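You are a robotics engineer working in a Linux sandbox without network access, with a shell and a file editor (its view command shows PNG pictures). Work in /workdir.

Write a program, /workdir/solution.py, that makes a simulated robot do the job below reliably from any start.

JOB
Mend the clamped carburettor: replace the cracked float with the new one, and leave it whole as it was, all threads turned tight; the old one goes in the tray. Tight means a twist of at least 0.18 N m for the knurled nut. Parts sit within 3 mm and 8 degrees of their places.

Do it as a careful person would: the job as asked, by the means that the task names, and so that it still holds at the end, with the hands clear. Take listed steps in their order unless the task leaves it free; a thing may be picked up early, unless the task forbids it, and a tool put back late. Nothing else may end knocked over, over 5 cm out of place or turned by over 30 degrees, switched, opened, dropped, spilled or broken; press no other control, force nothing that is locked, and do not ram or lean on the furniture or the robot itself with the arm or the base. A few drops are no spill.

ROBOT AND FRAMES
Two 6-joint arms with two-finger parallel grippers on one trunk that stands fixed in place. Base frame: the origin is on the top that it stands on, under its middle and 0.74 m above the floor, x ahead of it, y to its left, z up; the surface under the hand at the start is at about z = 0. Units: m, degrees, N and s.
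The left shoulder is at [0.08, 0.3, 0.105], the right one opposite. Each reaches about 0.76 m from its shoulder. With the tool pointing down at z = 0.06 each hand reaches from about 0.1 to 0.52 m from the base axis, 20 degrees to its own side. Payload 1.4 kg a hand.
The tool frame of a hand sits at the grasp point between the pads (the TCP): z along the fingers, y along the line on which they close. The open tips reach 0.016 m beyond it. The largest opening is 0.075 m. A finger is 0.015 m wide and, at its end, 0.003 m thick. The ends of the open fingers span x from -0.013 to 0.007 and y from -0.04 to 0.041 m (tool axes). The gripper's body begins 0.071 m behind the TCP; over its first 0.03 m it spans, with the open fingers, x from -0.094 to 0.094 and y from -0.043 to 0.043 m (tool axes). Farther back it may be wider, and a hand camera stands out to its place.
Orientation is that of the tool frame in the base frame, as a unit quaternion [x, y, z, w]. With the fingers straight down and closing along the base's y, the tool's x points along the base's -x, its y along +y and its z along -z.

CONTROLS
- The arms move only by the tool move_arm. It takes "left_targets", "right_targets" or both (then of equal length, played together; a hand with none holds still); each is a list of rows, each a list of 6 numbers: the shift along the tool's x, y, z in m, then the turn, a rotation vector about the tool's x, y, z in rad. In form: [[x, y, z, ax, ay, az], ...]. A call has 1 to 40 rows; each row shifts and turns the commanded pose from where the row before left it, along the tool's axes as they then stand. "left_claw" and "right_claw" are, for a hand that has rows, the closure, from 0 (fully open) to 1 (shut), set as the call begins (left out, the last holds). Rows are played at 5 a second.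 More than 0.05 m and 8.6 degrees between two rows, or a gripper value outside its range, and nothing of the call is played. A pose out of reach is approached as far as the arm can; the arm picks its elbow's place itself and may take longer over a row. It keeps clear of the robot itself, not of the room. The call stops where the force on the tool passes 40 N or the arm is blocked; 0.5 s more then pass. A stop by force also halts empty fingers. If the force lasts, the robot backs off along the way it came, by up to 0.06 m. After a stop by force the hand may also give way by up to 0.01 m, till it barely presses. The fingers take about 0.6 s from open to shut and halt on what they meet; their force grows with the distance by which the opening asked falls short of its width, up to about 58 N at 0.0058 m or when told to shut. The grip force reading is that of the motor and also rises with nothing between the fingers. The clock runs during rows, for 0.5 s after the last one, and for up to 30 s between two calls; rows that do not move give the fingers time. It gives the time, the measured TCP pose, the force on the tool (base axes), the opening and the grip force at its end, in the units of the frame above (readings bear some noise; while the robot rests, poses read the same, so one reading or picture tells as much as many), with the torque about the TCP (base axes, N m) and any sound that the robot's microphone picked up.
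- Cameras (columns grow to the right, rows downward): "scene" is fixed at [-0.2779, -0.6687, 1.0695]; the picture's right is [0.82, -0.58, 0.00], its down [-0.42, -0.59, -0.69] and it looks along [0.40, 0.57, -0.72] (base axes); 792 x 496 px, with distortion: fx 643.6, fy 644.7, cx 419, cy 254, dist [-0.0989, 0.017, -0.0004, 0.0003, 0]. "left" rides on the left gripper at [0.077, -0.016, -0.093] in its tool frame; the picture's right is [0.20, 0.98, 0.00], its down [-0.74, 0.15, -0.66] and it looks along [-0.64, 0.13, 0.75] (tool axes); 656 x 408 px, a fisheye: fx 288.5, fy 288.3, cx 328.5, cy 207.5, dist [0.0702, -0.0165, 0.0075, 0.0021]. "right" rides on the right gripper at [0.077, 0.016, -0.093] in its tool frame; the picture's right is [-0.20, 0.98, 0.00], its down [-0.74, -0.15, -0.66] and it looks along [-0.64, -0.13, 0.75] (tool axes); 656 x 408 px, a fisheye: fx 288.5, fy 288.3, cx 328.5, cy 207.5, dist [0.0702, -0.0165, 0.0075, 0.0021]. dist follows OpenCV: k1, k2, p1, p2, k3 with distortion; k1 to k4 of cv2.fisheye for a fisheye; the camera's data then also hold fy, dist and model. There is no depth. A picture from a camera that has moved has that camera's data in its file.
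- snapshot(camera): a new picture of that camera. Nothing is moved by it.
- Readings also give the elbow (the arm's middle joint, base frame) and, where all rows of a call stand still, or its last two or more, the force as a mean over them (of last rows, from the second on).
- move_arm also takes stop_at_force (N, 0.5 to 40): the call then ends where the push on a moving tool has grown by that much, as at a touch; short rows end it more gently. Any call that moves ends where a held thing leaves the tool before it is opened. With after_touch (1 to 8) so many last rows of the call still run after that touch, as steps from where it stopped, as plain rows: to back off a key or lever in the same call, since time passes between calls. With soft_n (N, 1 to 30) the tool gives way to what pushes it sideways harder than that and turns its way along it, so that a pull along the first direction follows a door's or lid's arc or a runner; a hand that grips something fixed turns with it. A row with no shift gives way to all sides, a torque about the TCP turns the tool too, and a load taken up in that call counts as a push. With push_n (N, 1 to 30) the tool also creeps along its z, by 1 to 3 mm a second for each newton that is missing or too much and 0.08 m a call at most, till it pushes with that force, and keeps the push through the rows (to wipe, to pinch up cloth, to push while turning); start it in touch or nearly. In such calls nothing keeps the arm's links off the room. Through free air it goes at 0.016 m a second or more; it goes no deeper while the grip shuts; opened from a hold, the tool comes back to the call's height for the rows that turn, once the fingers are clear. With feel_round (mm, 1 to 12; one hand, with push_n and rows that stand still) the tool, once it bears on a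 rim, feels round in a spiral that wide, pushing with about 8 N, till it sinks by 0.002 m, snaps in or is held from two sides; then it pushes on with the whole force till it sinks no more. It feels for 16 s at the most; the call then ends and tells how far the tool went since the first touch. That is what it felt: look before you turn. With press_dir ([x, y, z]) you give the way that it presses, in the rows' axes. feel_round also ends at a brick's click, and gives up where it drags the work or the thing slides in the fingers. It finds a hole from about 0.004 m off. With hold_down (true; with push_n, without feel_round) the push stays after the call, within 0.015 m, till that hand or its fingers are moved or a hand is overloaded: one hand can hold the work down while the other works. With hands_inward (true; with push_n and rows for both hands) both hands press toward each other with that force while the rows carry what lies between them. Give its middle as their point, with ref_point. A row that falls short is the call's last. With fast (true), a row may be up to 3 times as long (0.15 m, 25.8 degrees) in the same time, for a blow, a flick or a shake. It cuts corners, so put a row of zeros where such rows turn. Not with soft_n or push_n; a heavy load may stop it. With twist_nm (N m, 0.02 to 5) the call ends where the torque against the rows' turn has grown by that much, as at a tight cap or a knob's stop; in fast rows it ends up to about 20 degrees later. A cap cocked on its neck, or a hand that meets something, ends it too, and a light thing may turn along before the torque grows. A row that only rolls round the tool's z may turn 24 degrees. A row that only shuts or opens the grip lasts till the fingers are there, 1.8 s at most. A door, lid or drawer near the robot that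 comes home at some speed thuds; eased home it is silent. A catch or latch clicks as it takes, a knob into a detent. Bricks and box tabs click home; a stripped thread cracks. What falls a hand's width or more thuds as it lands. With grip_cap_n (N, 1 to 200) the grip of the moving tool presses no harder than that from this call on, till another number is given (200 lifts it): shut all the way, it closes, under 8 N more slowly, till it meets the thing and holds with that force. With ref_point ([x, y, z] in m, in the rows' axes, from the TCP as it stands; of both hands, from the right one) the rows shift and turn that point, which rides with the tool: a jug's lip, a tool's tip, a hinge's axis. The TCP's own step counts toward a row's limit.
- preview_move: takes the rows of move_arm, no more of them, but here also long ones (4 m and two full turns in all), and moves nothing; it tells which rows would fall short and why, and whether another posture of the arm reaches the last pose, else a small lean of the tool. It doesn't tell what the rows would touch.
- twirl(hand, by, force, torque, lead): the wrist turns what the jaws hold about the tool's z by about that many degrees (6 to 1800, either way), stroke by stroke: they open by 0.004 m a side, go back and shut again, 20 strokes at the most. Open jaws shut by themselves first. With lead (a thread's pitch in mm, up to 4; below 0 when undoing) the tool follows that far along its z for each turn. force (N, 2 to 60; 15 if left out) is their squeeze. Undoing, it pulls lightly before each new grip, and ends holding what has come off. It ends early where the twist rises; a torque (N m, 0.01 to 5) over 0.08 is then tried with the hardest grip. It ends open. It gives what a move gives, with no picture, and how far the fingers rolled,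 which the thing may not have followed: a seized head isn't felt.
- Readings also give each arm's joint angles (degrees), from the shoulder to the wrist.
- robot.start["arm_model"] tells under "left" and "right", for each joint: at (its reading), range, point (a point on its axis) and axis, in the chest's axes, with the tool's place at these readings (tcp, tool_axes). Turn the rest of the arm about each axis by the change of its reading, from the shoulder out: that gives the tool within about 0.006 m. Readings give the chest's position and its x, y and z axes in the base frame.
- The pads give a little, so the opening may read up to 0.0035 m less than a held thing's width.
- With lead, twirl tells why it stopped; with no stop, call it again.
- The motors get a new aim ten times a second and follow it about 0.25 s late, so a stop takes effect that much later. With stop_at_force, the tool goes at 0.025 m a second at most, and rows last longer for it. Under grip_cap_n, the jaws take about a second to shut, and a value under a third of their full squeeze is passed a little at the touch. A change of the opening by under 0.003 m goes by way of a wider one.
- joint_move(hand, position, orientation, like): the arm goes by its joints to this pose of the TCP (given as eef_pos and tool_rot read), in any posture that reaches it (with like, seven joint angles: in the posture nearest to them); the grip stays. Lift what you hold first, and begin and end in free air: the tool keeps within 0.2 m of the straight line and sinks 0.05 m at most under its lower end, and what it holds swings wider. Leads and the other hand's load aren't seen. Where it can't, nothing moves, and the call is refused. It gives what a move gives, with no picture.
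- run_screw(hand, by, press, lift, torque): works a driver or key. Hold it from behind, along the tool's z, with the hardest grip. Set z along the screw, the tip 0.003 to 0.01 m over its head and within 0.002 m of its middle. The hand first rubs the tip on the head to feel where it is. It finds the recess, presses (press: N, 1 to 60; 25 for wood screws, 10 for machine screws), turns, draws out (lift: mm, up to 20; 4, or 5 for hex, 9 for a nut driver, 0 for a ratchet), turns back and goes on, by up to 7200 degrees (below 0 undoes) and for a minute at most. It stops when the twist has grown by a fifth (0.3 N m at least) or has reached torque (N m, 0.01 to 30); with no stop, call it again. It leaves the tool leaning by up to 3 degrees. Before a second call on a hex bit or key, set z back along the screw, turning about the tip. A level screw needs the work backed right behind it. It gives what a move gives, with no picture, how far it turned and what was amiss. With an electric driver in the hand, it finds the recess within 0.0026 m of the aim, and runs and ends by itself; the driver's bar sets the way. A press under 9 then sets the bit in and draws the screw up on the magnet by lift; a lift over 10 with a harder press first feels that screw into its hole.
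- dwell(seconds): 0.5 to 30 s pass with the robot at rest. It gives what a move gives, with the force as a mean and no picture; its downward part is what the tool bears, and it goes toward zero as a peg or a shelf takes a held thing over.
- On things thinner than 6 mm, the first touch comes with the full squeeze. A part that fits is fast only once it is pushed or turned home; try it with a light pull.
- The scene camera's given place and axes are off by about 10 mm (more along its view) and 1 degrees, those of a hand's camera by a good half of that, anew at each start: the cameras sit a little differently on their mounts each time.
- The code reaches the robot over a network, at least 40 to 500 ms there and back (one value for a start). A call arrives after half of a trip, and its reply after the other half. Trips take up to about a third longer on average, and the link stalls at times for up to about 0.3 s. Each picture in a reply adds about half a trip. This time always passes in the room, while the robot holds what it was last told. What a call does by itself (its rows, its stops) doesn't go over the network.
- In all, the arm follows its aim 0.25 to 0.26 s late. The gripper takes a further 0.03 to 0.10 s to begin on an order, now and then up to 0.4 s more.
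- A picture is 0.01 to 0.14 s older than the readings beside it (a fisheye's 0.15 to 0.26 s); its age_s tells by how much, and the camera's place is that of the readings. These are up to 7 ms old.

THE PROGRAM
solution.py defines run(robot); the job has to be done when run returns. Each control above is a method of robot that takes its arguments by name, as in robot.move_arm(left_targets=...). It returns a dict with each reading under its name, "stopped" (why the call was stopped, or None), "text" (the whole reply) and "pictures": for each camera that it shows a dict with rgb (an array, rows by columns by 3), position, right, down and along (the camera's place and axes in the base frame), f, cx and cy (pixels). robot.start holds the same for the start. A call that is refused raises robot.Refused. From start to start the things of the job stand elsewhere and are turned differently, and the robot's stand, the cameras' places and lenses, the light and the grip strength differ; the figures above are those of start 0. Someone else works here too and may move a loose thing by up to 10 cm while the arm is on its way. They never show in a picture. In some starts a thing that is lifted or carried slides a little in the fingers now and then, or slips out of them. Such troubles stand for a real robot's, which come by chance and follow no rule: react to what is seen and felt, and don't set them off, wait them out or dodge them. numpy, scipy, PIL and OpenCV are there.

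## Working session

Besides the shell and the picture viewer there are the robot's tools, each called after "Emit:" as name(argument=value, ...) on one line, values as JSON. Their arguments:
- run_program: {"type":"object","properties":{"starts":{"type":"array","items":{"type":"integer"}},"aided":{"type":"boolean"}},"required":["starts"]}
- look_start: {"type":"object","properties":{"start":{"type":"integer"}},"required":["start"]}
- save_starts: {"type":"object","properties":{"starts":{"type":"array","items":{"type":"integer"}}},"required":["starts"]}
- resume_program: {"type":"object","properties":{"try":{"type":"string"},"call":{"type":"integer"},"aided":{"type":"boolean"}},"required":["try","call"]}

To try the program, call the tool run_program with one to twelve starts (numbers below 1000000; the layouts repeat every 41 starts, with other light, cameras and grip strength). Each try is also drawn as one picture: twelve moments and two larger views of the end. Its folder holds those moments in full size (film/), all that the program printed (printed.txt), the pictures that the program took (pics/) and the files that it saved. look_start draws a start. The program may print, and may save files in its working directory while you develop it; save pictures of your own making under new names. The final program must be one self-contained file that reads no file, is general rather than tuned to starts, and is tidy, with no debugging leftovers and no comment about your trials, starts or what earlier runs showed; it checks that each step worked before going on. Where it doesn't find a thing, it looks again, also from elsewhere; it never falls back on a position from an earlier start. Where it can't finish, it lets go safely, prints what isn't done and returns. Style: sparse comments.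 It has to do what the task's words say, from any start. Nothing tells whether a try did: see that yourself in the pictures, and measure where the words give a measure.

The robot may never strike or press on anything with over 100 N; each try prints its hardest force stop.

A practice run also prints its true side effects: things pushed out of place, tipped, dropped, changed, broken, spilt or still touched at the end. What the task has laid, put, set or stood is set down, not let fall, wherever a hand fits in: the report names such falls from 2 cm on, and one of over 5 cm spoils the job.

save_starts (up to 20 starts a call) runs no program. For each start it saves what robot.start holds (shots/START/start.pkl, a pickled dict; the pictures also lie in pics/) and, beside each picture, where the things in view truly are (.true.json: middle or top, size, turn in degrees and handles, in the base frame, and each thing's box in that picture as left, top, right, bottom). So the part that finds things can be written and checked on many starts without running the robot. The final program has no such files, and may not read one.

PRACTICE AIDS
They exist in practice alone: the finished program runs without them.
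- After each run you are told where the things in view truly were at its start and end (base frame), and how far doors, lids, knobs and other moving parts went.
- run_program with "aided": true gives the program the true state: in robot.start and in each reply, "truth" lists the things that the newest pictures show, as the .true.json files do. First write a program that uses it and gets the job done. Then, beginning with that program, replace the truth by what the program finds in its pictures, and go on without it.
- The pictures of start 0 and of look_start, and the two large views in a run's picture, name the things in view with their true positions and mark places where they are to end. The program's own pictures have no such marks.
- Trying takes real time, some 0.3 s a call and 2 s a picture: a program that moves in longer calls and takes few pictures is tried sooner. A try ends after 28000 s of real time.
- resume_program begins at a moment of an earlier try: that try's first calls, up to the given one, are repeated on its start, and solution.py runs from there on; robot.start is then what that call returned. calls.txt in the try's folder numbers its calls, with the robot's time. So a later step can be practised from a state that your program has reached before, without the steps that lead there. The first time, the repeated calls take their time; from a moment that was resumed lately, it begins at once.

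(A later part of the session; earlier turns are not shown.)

View /workdir/pics/a.png

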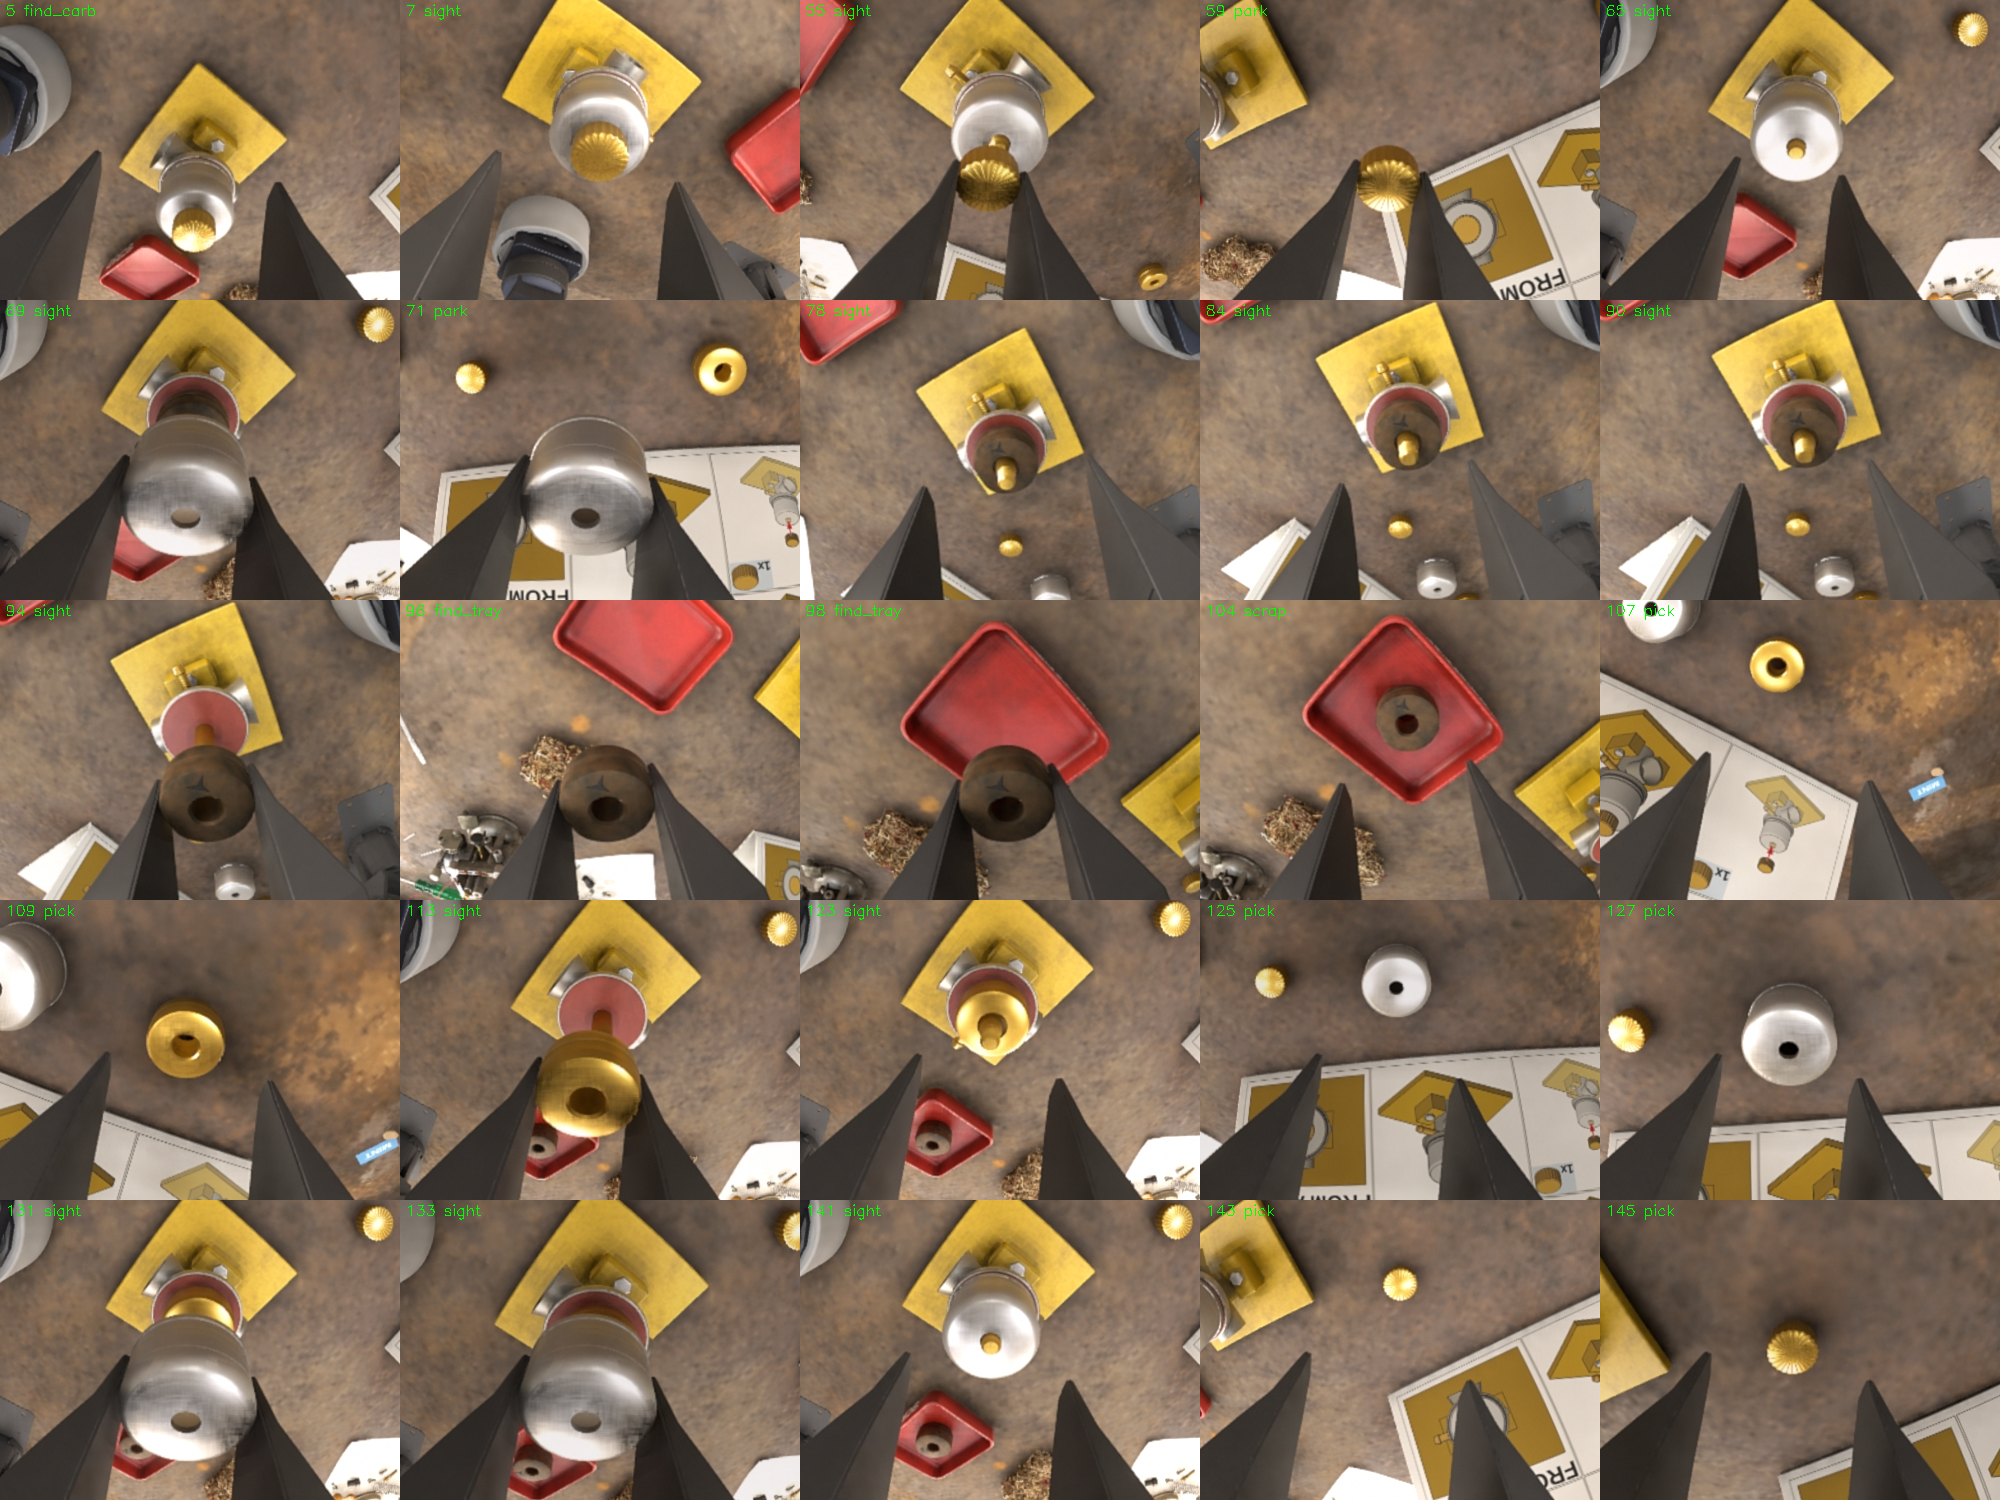

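```bash
cd /workdir; ls; wc -l src/*.py dev/*.py dev/*.sh; cat src/a_geometry.py src/b_view.py
```

```text
dev
pics
runs
shots
solution.py
src
start0
summ.py
   107 src/a_geometry.py
   169 src/b_view.py
    38 src/c_models.py
   125 src/d_search.py
   183 src/e_arm.py
   241 src/f_bench.py
   260 src/g_job.py
    18 dev/a1.py
     2 dev/an2.py
    14 dev/an3.py
  1123 dev/built.py
    28 dev/core.py
    65 dev/dev1.py
    62 dev/dims.py
    15 dev/e2.py
    19 dev/e3.py
    89 dev/fingers.py
    62 dev/fingers2.py
    54 dev/harness.py
    77 dev/kin0.py
     9 dev/m1.py
    11 dev/mont.py
    80 dev/shapes0.py
    28 dev/st.py
    17 dev/t1.py
     9 dev/t2.py
    14 dev/t3.py
    44 dev/vis0.py
    45 dev/x1.py
     5 dev/build.sh
  3013 total
"""Replace the float of the clamped carburettor.

Each hand camera is calibrated against its own fingers, and the arm's joint offsets against
the carburettor. Parts are located by fitting their outlines to the pictures.
"""
import cv2
import numpy as np
from scipy.optimize import least_squares
from scipy.spatial.transform import Rotation

MM = 0.001
DEG = np.pi / 180
UP = np.array([0.0, 0.0, 1.0])


class Setback(Exception):
    """A step went wrong, and may be tried again."""


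class GiveUp(Exception):
    """The job cannot be carried on."""


# ---------------------------------------------------------------- geometry

def pose(R=None, p=(0, 0, 0)):
    T = np.eye(4)
    if R is not None:
        T[:3, :3] = R
    T[:3, 3] = p
    return T


def inv(T):
    return pose(T[:3, :3].T, -T[:3, :3].T @ T[:3, 3])


def rot(v):
    return cv2.Rodrigues(np.array(v, float))[0]


def rotvec(R):
    return Rotation.from_matrix(R).as_rotvec()


def apply(T, P):
    return np.asarray(P) @ T[:3, :3].T + T[:3, 3]


def nudge(T, x):
    return T @ pose(rot(x[3:]), x[:3])


def difference(A, B):
    D = inv(A) @ B
    return np.r_[D[:3, 3], rotvec(D[:3, :3])]


def shifted(T, d):
    return pose(T[:3, :3], T[:3, 3] + d)


def upright(xy, z=0.0, yaw=0.0):
    return pose(rot(UP * yaw), [xy[0], xy[1], z])


def down(xy, z, yaw):
    """Tool pose with the fingers straight down and the camera looking along yaw."""
    return upright(xy, z, yaw) @ np.diag([-1.0, 1.0, -1.0, 1.0])


def heading(T):
    return np.arctan2(-T[0, 1], T[1, 1])


def angle(a, b):
    return float(np.arccos(np.clip(np.dot(a, b), -1, 1)))


def wrap(a):
    return (a + np.pi) % (2 * np.pi) - np.pi


def unit(v):
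    return v / (np.linalg.norm(v, axis=-1, keepdims=True) + 1e-12)


def dist(a, b):
    return float(np.hypot(a[0] - b[0], a[1] - b[1]))


def line(A, B, step, turn=7 * DEG):
    v, d = rotvec(A[:3, :3].T @ B[:3, :3]), B[:3, 3] - A[:3, 3]
    n = int(max(1, np.ceil(np.linalg.norm(d) / step), np.ceil(np.linalg.norm(v) / turn)))
    return [pose(A[:3, :3] @ rot(v * k / n), A[:3, 3] + d * k / n) for k in range(1, n + 1)]


def lathe(*profile):
    """Points of a solid of revolution, from (radius, height) pairs in mm."""
    a = np.linspace(0, 2 * np.pi, 72, endpoint=False)
    return np.vstack([np.c_[r * np.cos(a), r * np.sin(a), np.full(len(a), z)] for r, z in profile]) * MM


def box(length, width, bottom, top):
    return np.array([(x * length / 2, y * width / 2, z)
                     for x in (-1, 1) for y in (-1, 1) for z in (bottom, top)]) * MM


# ---------------------------------------------------------------- pictures

def sample(image, uv):
    uv = np.asarray(uv, np.float32)
    return cv2.remap(image, uv[..., 0], uv[..., 1], cv2.INTER_LINEAR, borderMode=cv2.BORDER_REPLICATE)


class View:
    """A picture with its lens, its place (T) and a few colour channels."""

    def __init__(self, picture):
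        rgb = np.asarray(picture['rgb'])[..., :3].astype(np.float32)
        self.size = np.array(rgb.shape[1::-1])
        self.f = np.array([picture['f'], picture.get('fy', picture['f'])])
        self.centre = np.array([picture['cx'], picture['cy']])
        self.k = np.array(picture.get('dist', np.zeros(5)), float)
        self.fisheye = picture.get('model') == 'fisheye'
        axes = np.array([picture['right'], picture['down'], picture['along']]).T
        self.T = pose(Rotation.from_matrix(axes).as_matrix(), picture['position'])
        self.rgb = rgb
        r, g, b = np.moveaxis(rgb, 2, 0)
        total = r + g + b + 30
        self.channels = {'colour': rgb * 0.6, 'yellow': (r + g) / 2 - b, 'red': r - g, 'light': total / 3,
                         'gold': 300 * (g - b) / total, 'scarlet': 300 * (r + b - 2 * g) / total,
                         'pale': 60 * np.log(b + 25), 'dark': -60 * np.log(np.maximum(1.3 * r - 0.3 * b, 0) + 25)}
        self.hidden = np.zeros(rgb.shape[:2], np.uint8)

    def project(self, P):
        P, k = np.asarray(P, float), self.k
        if self.fisheye:
            r = np.hypot(P[..., 0], P[..., 1]) + 1e-12
            t = np.minimum(np.arctan2(r, P[..., 2]), 1.6)
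            u = t * t
            xy = P[..., :2] * (t * (1 + u * (k[0] + u * (k[1] + u * (k[2] + u * k[3])))) / r)[..., None]
        else:
            depth = np.maximum(P[..., 2], 1e-3)
            x, y = P[..., 0] / depth, P[..., 1] / depth
            u = np.minimum(x * x + y * y, 2.0)
            g = 1 + u * (k[0] + u * (k[1] + u * k[4]))
            xy = np.stack([x * g + 2 * k[2] * x * y + k[3] * (u + 2 * x * x),
                           y * g + k[2] * (u + 2 * y * y) + 2 * k[3] * x * y], -1)
        return np.clip(xy * self.f + self.centre, -4000, 4000)

    def pixels(self, T, P):
        return self.project(apply(T, P))

    def rays(self, uv):
        uv = np.asarray(uv, float).reshape(-1, 1, 2)
        K = np.array([[self.f[0], 0, self.centre[0]], [0, self.f[1], self.centre[1]], [0, 0, 1]])
        undistort = cv2.fisheye.undistortPoints if self.fisheye else cv2.undistortPoints
        xy = undistort(uv, K, self.k).reshape(-1, 2)
        return unit(np.c_[xy, np.ones(len(xy))])

    def shows(self, uv, mask=None):
        mask = self.hidden if mask is None else mask
        ij = np.round(uv).astype(int)
        inside = ((ij > 3) & (ij < self.size - 4)).all(-1)
        if self.fisheye:
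            inside &= np.linalg.norm((uv - self.centre) / self.f, axis=-1) < 1.15
        ij = np.clip(ij, 0, self.size - 1)
        return inside & (mask[ij[..., 1], ij[..., 0]] == 0)

    def corners(self, T, solid):
        C = apply(T, solid)
        flat = C[:, :2] / np.maximum(C[:, 2:], 5 * MM)
        return solid[cv2.convexHull((flat * 1000).astype(np.float32), returnPoints=False)[:, 0]]

    def trace(self, T, corners, step=2.5, closed=True):
        """Evenly spaced points along a polyline, with their normals in the picture."""
        if closed:
            corners = np.vstack([corners, corners[:1]])
        s = np.r_[0, np.cumsum(np.linalg.norm(np.diff(self.pixels(T, corners), axis=0), axis=1))]
        u = np.arange(min(step, s[-1]) / 2, s[-1] + 1e-9, step)
        before, P, after = (np.stack([np.interp(u + o, s, c) for c in corners.T], 1) for o in (-1, 0, 1))
        t = unit(self.pixels(T, after) - self.pixels(T, before))
        return P, np.c_[t[:, 1], -t[:, 0]]

    def outline(self, T, solid, step=2.5):
        return self.trace(T, self.corners(T, solid), step)

    def cover(self, mask, T, solid, grow=2):
        polygon = [np.round(self.pixels(T, self.outline(T, solid, 4)[0])).astype(np.int32)]
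        cv2.fillPoly(mask, polygon, 1)
        if grow:
            cv2.polylines(mask, polygon, True, 1, 2 * grow)
        return mask

    def edges(self, channel, uv, normal, reach):
        """Offset and strength of the best edge along each normal; one-valued channels must fall outward."""
        d = np.arange(-reach - 2, reach + 2.01, 0.5)
        across = normal[:, ::-1] * [1, -1]
        along = uv[:, None] + normal[:, None] * d[:, None]
        profile = sum(sample(self.channels[channel], along + across[:, None] * o) for o in (-1, 0, 1)) / 3
        g, d = profile[:, :-3] - profile[:, 3:], (d[:-3] + d[3:]) / 2
        g = np.linalg.norm(g, axis=2) if g.ndim == 3 else np.maximum(g, 0)
        peak = (g[:, 1:-1] >= g[:, :-2]) & (g[:, 1:-1] > g[:, 2:])
        score = np.sqrt(g[:, 1:-1]) * peak * np.exp(-0.5 * (d[1:-1] / (0.9 * reach)) ** 2)
        rows, i = np.arange(len(uv)), score.argmax(1) + 1
        left, mid, right = g[rows, i - 1], g[rows, i], g[rows, i + 1]
        offset = d[i] + 0.25 * (left - right) / np.minimum(left - 2 * mid + right, -1e-6)
        found = score.max(1) > 0
        return np.where(found, offset, 0), np.where(found, mid, 0)

    def contrast(self, channel, inside, outside):
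        key = channel + ' blurred'
        if key not in self.channels:
            self.channels[key] = cv2.GaussianBlur(self.channels[channel], (0, 0), 1.0)
        g = sample(self.channels[key], inside) - sample(self.channels[key], outside)
        return np.linalg.norm(g, axis=2) if g.ndim == 3 else g


class Fit:
    """Pose (T, in the camera's frame) at which a model's edges lie on those of a picture."""

    def __init__(self, view, model, guess, spread, search=0, reaches=(6, 4, 3, 2, 2)):
        self.view, self.model, self.T = view, model, guess
        self.support, self.shares, self.count, self.information = 0.0, [], 0, np.zeros((6, 6))
        prior = 1 / np.asarray(spread) ** 2
        if search:
            self.slide(search)
        for reach in reaches:
            edges = self.visible()
            if sum(len(e[0]) for e in edges) < 12:
                return
            self.refine(edges, guess, prior, reach)

    def visible(self):
        edges = []
        for P, normal, channel, mask in self.model(self.view, self.T):
            keep = self.view.shows(self.view.pixels(self.T, P), mask)
            edges.append((P[keep], normal[keep], channel))
        return edges

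    def slide(self, radius):
        steps = np.arange(-radius, radius + 0.1, 1.5)
        shifts = np.stack(np.meshgrid(steps, steps), -1).reshape(-1, 1, 2)
        edges = [(self.view.pixels(self.T, P), n, c) for P, n, c in self.visible() if len(P)]
        if not edges:
            return
        score = sum(np.clip(self.view.contrast(c, uv + shifts - 1.5 * n, uv + shifts + 1.5 * n), 0, 20).sum(1)
                    for uv, n, c in edges)
        score *= 1 - 0.15 * (shifts[:, 0] ** 2).sum(1) / radius ** 2
        middle = np.vstack([e[0] for e in edges]).mean(0)
        before, after = self.view.rays([middle, middle + shifts[score.argmax(), 0]])
        self.T = pose(rot(np.cross(before, after))) @ self.T

    def refine(self, edges, guess, prior, reach):
        view = self.view
        found = [view.edges(c, view.pixels(self.T, P), n, reach) for P, n, c in edges if len(P)]
        offset, strength = (np.concatenate(a) for a in zip(*found))
        P, normal = np.vstack([e[0] for e in edges]), np.vstack([e[1] for e in edges])
        target = view.pixels(self.T, P) + normal * offset[:, None]

        def miss(T):
            return ((view.pixels(T, P) - target) * normal).sum(1)

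        for _ in range(3):
            r = miss(self.T)
            J = np.array([miss(nudge(self.T, e * 1e-5)) - r for e in np.eye(6)]) / 1e-5
            weight = np.clip(strength / 12, 0, 1) / (1 + (r / (0.25 * reach)) ** 2)
            self.information = J * weight @ J.T
            pull = J * weight @ r + prior * difference(guess, self.T)
            self.T = nudge(self.T, -np.linalg.solve(self.information + np.diag(prior), pull))
        hit = (np.abs(miss(self.T)) < 0.8) & (strength > 4)
        groups = np.split(hit, np.cumsum([len(e[0]) for e in edges])[:-1])
        self.shares = [g.mean() if len(g) else 0.0 for g in groups]
        self.support, self.count = hit.mean(), len(hit)
```

```bash
cd /workdir; cat src/c_models.py src/d_search.py
```

```text
# ---------------------------------------------------------------- shapes

# A finger's silhouette in mm: along the tool's x, outward from the pad, along the tool's z.
FINGER_BACK = np.array([(6.8, 1.8, 14), (6.7, 2.7, 10), (6.9, 4.3, 0), (7, 5.3, -6), (7.2, 6.2, -12),
                        (7.6, 10.8, -24), (8, 16.3, -38), (7.1, 22.8, -52)]) * MM
FINGER_PAD = np.array([(-49.5, 0.6, -42), (-41.8, 0.8, -29), (-31.7, 0.3, -17), (-23.6, -0.1, -7),
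                       (-17.5, -0.4, 1), (-11.3, -0.4, 8), (-7.3, -0.3, 13)]) * MM
FINGER_TIP = np.array([(5.8, 0.4, 16), (5.8, 2, 16)]) * MM
FINGER_ROOT = np.array([(8, 26, -70), (8, 0, -70), (-75, 0, -70), (-75, 20, -70)]) * MM
RAIL = np.array([(0.8, -25, -69.4), (0.8, -7, -69.4)]) * MM
TIP = 0.016
OPEN = 0.075


def finger(points, side, width):
    return points * [1, side, 1] + [0, side * width / 2, 0]


def gripper_model(width, far):
    """Edges of both fingers; far is the side (+1 or -1 along y) of the one farther from the camera."""
    def model(view, T):
        lines = [(finger(FINGER_BACK, s, width), s, 3) for s in (-1, 1)]
        lines += [(finger(FINGER_TIP, s, width), s, 0.6) for s in (-1, 1)]
        lines += [(finger(FINGER_PAD, s, width), s, 3) for s in (-1, 1) if s == far or width > 0.06]
        if width > 0.07:
            lines.append((finger(RAIL, far, 0), far, 5))
        return [(*view.trace(T, P[::s], step, closed=False), 'dark', None) for P, s, step in lines]
    return model


def cover_fingers(view, T, width):
    solid = np.vstack([FINGER_BACK, FINGER_BACK * [1, 0, 1], FINGER_PAD, FINGER_TIP, FINGER_ROOT])
    for side in (-1, 1):
        for piece in (solid[:, 2] > -0.013, solid[:, 2] < -0.005):
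            view.cover(view.hidden, T, finger(solid[piece], side, width))
    view.cover(view.hidden, T, box(16, 130, -100, -63))



# ---------------------------------------------------------------- searching

def frame(length, width, height, margin):
    """Pairs of points just inside and just outside a level rectangle (mm)."""
    t = np.linspace(-0.8, 0.8, 6)
    sides = [(np.c_[t, np.full(6, s)], (0, s)) for s in (-1, 1)] + [(np.c_[np.full(6, s), t], (s, 0)) for s in (-1, 1)]
    return [np.vstack([np.c_[p * [length / 2, width / 2] + np.multiply(n, way * margin), np.full(6, height)]
                       for p, n in sides]) * MM for way in (-1, 1)]


def ring(radius, near, far, margin):
    """Such pairs round a drum that is seen from +x, with the heights of its near and far outline."""
    a = np.linspace(0, 2 * np.pi, 14, endpoint=False)
    z = far + (near - far) * np.clip(0.5 + 2 * np.cos(a), 0, 1)
    return [np.c_[r * np.cos(a), r * np.sin(a), z] * MM for r in (radius - margin, radius + margin)]


def grid(centre, half, step):
    x, y = (c + np.arange(-h, h + 1e-9, step) for c, h in zip(centre, np.broadcast_to(half, 2)))
    return np.stack(np.meshgrid(x, y), -1).reshape(-1, 2)


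def likeness(view, pattern, xy, yaw):
    """How well a pattern of contrasts shows at each of many places on the bench, from -1 to 1."""
    if yaw is None:
        yaw = np.arctan2(*(view.T[:2, 3] - xy).T[::-1])
    turn = np.exp(1j * np.broadcast_to(yaw, len(xy)))[:, None]
    score = 0
    for channel, full, weight, pair in pattern:
        pixels = []
        for P in pair:
            flat = (P[:, 0] + 1j * P[:, 1]) * turn + (xy[:, :1] + 1j * xy[:, 1:])
            pixels.append(view.pixels(inv(view.T), np.dstack([flat.real, flat.imag, P[:, 2] + 0 * flat.real])))
        seen = view.shows(pixels[0]) & view.shows(pixels[1])
        score += weight * (np.clip(view.contrast(channel, *pixels) / full, -1, 1) * seen).mean(1)
    return score


def sweep(views, pattern, places, yaws=(None,), count=3):
    """The best few (score, pose) of a pattern among the places."""
    chunks = np.array_split(places, 1 + len(places) // 4000)
    score = np.array([np.concatenate([sum(likeness(v, pattern, xy, yaw) for v in views) for xy in chunks])
                      for yaw in yaws])
    best, which, found = score.max(0) / len(views), score.argmax(0), []
    for _ in range(count):
        i = best.argmax()
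        found.append((best[i], upright(places[i], 0, yaws[which[i]] or 0)))
        best[np.linalg.norm(places - places[i], axis=1) < 0.025] = -1
    return found


def on_leaflet(pair, x, y):
    return [apply(pose(rot([60 * DEG, 0, 0]), UP * 8 * MM), P + [x * MM, y * MM, 0]) for P in pair]


LEAFLET = np.array([(x, y, z) for x in (-210, 210) for y, z in ((-3, 0), (145, 265), (190, 0))]) * MM
LEAFLET_PATTERN = [('pale', 25, 0.5, on_leaflet(frame(420, 290, 0, 9), 0, 145)),
                   ('gold', 60, 0.25, on_leaflet(frame(122, 98, 0, 8), 135, 59)),
                   ('pale', 60, 0.25, on_leaflet(frame(122, 98, 0, 8), 135, 59)[::-1])]
PLATE_PATTERN = [('gold', 30, 1, frame(120, 100, 5, 9))]
TRAY_PATTERN = [('scarlet', 40, 1, frame(110, 90, 12, 12))]
BENCH = (0.24, 0.0), (0.22, 0.46)
TRAY = np.vstack([box(110, 80, 0, 24), box(100, 90, 0, 24), box(107, 87, 0, 24)])
TRAY_FLOOR = 0.004
STUD_TOP = 0.106
BODY = np.vstack([lathe((29, 58), (29, 68)), box(44, 80, 20, 52)])


def tray_model(view, T):
    return [(*view.outline(T, TRAY), 'red', None)]


class Part:
    """A round loose part; its frame stands at the middle of its underside."""

    def __init__(self, name, profile, bore, seat, hold, pattern):
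        self.name, self.pattern = name, pattern
        self.solid = lathe(*profile)
        self.height = profile[-1][1] * MM
        self.radius = profile[-3][0] * MM
        self.hole = lathe((bore, profile[-1][1])) if bore else None
        self.seat, self.hold = seat * MM, hold * MM
        self.place = None

    def model(self, view, T):
        edges = [(*view.outline(T, self.solid, 2), 'colour', None)]
        if self.hole is not None:
            edges.append((*view.outline(T, self.hole, 1.5), 'colour', None))
        return edges


def make_parts():
    drum = (18.5, 0), (20.5, 2), (20.5, 20), (19.9, 21.4), (18.5, 22)
    dark_hole = ring(8, 22, 22, 5)[::-1]
    nut = Part('nut', ((10.2, 0), (12.7, 2.5), (12.7, 14.5), (12.6, 14.8), (12.4, 14.9)), 0, 100, 21,
               [('gold', 30, 1, ring(12.5, 1, 14, 3))])
    cup = Part('cup', ((26.4, 0), (26.4, 1), (25.3, 29), (23.8, 32.5), (20.3, 34)), 5.2, 66, 24,
               [('pale', 30, 0.6, ring(24, 30, 33, 5)), ('pale', 40, 0.4, ring(6, 34, 34, 4)[::-1])])
    old = Part('cracked float', drum, 7.5, 66, 21,
               [('light', 25, 0.6, dark_hole), ('dark', 12, 0.4, ring(20, 1, 20, 4))])
    new = Part('new float', drum, 7.5, 66, 21, [('gold', 30, 1, ring(20, 1, 20, 4))])
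    return nut, cup, old, new


def carburettor_model(mounted):
    """Edges of the carburettor with these parts on it (float, cup, nut), from the top down."""
    stud = (4.7, 104.7), (3.4, 106)
    raised = [part.solid + UP * part.seat for part in mounted]
    gasket = lathe((26.3, 66)), 'red'
    layers = [lambda: [(lathe((5.6, 66), (5.6, 94), *stud), 'yellow'), gasket],
              lambda: [(lathe((5.6, 88), (5.6, 94), *stud), 'colour'), (raised[0], None), gasket],
              lambda: [(lathe((4.7, 100), *stud), 'yellow'), (raised[1], 'colour')],
              lambda: [(raised[2], 'yellow'), (raised[1], 'colour')]][len(mounted)]()
    layers += [(BODY, None), (box(120, 100, 0, 8), 'yellow')]

    def model(view, T):
        mask, edges = view.hidden.copy(), []
        for solid, channel in layers:
            if channel:
                edges.append((*view.outline(T, solid, 2), channel, mask.copy()))
            view.cover(mask, T, solid)
        return edges
    return model
```

```bash
cd /workdir; cat src/e_arm.py
```

```text
# ---------------------------------------------------------------- arms

JOINTS = [0, 1, 3, 4, 5, 6]
FRICTION = np.radians([0.65, 1.05, 1.15, 1.5, 1.3, 1.5])


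class Chain:
    """Kinematics of one arm, from the robot's own model."""

    def __init__(self, start, side):
        model = start['arm_model'][side]
        chest = pose(np.array(start['chest axes']).T, start['chest position'])
        self.zero = np.radians(model['at'])[JOINTS]
        self.low, self.high = np.radians(np.add(model['range'], [2.5, -2.5]))[JOINTS].T
        self.points = apply(chest, model['point'])[JOINTS]
        self.axes = unit(np.array(model['axis'])[JOINTS] @ chest[:3, :3].T)
        self.tool = chest @ pose(Rotation.from_matrix(np.array(model['tool_axes']).T).as_matrix(), model['tcp'])
        self.base = self.points[0, :2]

    def links(self, q):
        T = [np.eye(4)]
        for axis, point, angle in zip(self.axes, self.points, q - self.zero):
            R = rot(axis * angle)
            T.append(T[-1] @ pose(R, point - R @ point))
        return np.array(T)

    def forward(self, q):
        return self.links(q)[-1] @ self.tool

    def solve(self, T, q, offsets=0.0, limited=True):
        """Joint readings for a tool pose; at a joint's limit the tool leans rather than miss the point."""
        weight = np.array([1, 1, 1, 0.01, 0.01, 0.01])
        low, high = (self.low, self.high) if limited else (-np.inf, np.inf)
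        for _ in range(25):
            L = self.links(q + offsets)
            F = L[-1] @ self.tool
            axes = np.einsum('kij,kj->ki', L[:6, :3, :3], self.axes)
            points = np.einsum('kij,kj->ki', L[:6, :3, :3], self.points) + L[:6, :3, 3]
            J = np.c_[np.cross(axes, F[:3, 3] - points), axes] * weight
            error = np.r_[T[:3, 3] - F[:3, 3], rotvec(T[:3, :3] @ F[:3, :3].T)] * weight
            step = np.linalg.solve(J @ J.T + 1e-9 * np.eye(6), J @ error)
            J[((q >= high) & (step > 0)) | ((q <= low) & (step < 0))] = 0
            step = np.linalg.solve(J @ J.T + 1e-9 * np.eye(6), J @ error)
            size = np.abs(step).max()
            q = np.clip(q + step * min(1, 0.4 / (size + 1e-12)), low, high)
            if size < 2e-4:
                break
        return q

    def bearing(self, xy):
        return np.arctan2(xy[1] - self.base[1], xy[0] - self.base[0])

    def posture(self, T, offsets=0.0):
        """Like solve, but from scratch."""
        q, bearing = self.zero.copy(), self.bearing(T[:3, 3])
        swing = bearing - self.bearing(self.tool[:3, 3])
        q[0] += swing * self.axes[0, 2]
        q[5] += wrap(heading(T) - heading(self.tool) - swing) * self.axes[5, 2]
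        return self.solve(T, np.clip(q, self.low, self.high), offsets)


class Arm:
    """One arm with its camera. Poses are true ones: the joint readings plus their offsets."""

    def __init__(self, robot, side):
        self.robot, self.side = robot, side
        self.chain = Chain(robot.start, side)
        self.offsets = np.zeros(6)
        self.friction = np.array([FRICTION, FRICTION])
        self.load = self.grip = None
        self.astray = False
        self.note(robot.start)
        self.command = self.reported
        self.camera = self.find_camera(View(robot.start['pictures'][side]))

    def note(self, reply):
        side = self.side
        self.reported = pose(Rotation.from_quat(reply[side + '_tool_rot']).as_matrix(), reply[side + '_eef_pos'])
        self.q = self.chain.solve(self.reported, np.radians(reply[side + '_joint angles'])[JOINTS], limited=False)
        self.width = reply[side + '_width']
        self.force, self.torque = np.array(reply[side + '_ft_force']), np.array(reply[side + '_wrist_torque'])

    @property
    def tool(self):
        return self.chain.forward(self.q + self.offsets)

    @property
    def carried(self):
        return self.tool @ self.grip

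    def find_camera(self, view):
        """The camera's place on the hand, from where it sees the open fingers."""
        nominal = inv(view.T) @ self.reported
        model = gripper_model(OPEN, 1 if self.side == 'left' else -1)
        P, normal = (np.vstack(a) for a in list(zip(*model(view, nominal)))[:2])
        shifts = (np.indices((15, 15, 15)).reshape(3, -1, 1).T.swapaxes(0, 1) - 7) * 2 * MM
        uv = view.pixels(nominal, P + shifts)
        score = np.clip(view.contrast('dark', uv - 3 * normal, uv + 3 * normal), -10, 15).mean(1)
        guess = nominal @ pose(None, shifts[score.argmax(), 0])
        fit = Fit(view, model, guess, [6 * MM] * 3 + [0.7 * DEG] * 3, reaches=(8, 8, 6, 4, 3, 2, 2))
        dbg('camera', self.side, fit.support, difference(nominal, fit.T) * 1000)
        return inv(fit.T)

    def offsets_for(self, tool):
        return self.chain.solve(tool, self.q + self.offsets, limited=False) - self.q

    def look(self):
        view = View(self.robot.snapshot(camera=self.side)['pictures'][self.side])
        view.T = self.tool @ self.camera
        cover_fingers(view, inv(self.camera), self.width)
        dbg_view(self, view)
        return view

    def lean(self, T):
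        """How far the tool would fall short of a pose, as an angle."""
        F = self.chain.forward(self.chain.posture(T, self.offsets) + self.offsets)
        return angle(F[:3, 2], T[:3, 2]) + np.linalg.norm(F[:3, 3] - T[:3, 3]) / 0.1

    def play(self, path, opening=None, **options):
        """Command reported poses as they are. False if the robot ended the move early."""
        rows, whole = [], True
        for T in path:
            for step in line(self.command, T, 0.045, 8.4 * DEG):
                rows.append(difference(self.command, step).tolist())
                self.command = step
        if opening is not None:
            options[self.side + '_claw'] = float(np.clip(1 - opening / OPEN, 0, 1))
        while rows and whole:
            reply = self.robot.move_arm(**{self.side + '_targets': rows[:40]}, **options)
            self.note(reply)
            rows = rows[40:]
            whole = not reply['stopped'] and not any('reach' in key for key in reply)
        if not whole:
            self.command, self.astray = self.reported, True
        if self.load and self.width < 2 * self.load.radius - 6 * MM:
            part, self.load = self.load, None
            part.place = self.tool[:2, 3]
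            raise Setback(f'the {part.name} slipped from the fingers')
        return whole

    def follow(self, poses, free=True, **options):
        """Pass through true poses, with each joint's command led by its friction."""
        Q = [self.q]
        for T in poses:
            Q.append(self.chain.solve(T, Q[-1], self.offsets))
        steps = np.diff(Q, axis=0)
        led = Q[1:] + np.where(steps > 0, *self.friction) * np.tanh(steps / (0.08 * DEG))
        whole = self.play([self.chain.forward(q) for q in (*led, led[-1], Q[-1])], **options)
        if free and not whole:
            raise Setback('the arm was held up')
        if free:
            for j in np.flatnonzero((np.abs(steps[-1]) > 0.1 * DEG) & (np.abs(steps[-3:].sum(0)) > 0.6 * DEG)):
                way = int(steps[-1, j] < 0)
                lag = np.clip((led[-1, j] - self.q[j]) * np.sign(steps[-1, j]), 0.3 * DEG, 2.2 * DEG)
                self.friction[way, j] += 0.25 * (lag - self.friction[way, j])
        return whole

    def glide(self, T, step=6 * MM, **options):
        return self.follow(line(self.tool, T, step), **options)

    def relax(self, **options):
        """Stop pressing on whatever the tool touches."""
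        self.play([self.reported], **options)

    def resume(self):
        """After an early stop, tie the commanded pose to a known one again; only in free air."""
        if self.astray:
            T = self.reported
            self.note(self.robot.joint_move(hand=self.side, position=T[:3, 3].tolist(),
                                            orientation=Rotation.from_matrix(T[:3, :3]).as_quat().tolist()))
            self.command, self.astray = T, False

    def shut(self, part, squeeze):
        """Close the fingers, and tell whether they met something of the part's width."""
        self.play([self.command] * 3, opening=0, grip_cap_n=squeeze)
        dbg('shut', part.name, self.width)
        return -4 * MM < self.width - 2 * part.radius < 2.5 * MM

    def release(self, part):
        self.load = None
        self.play([self.command], opening=2 * part.radius + 16 * MM)
```

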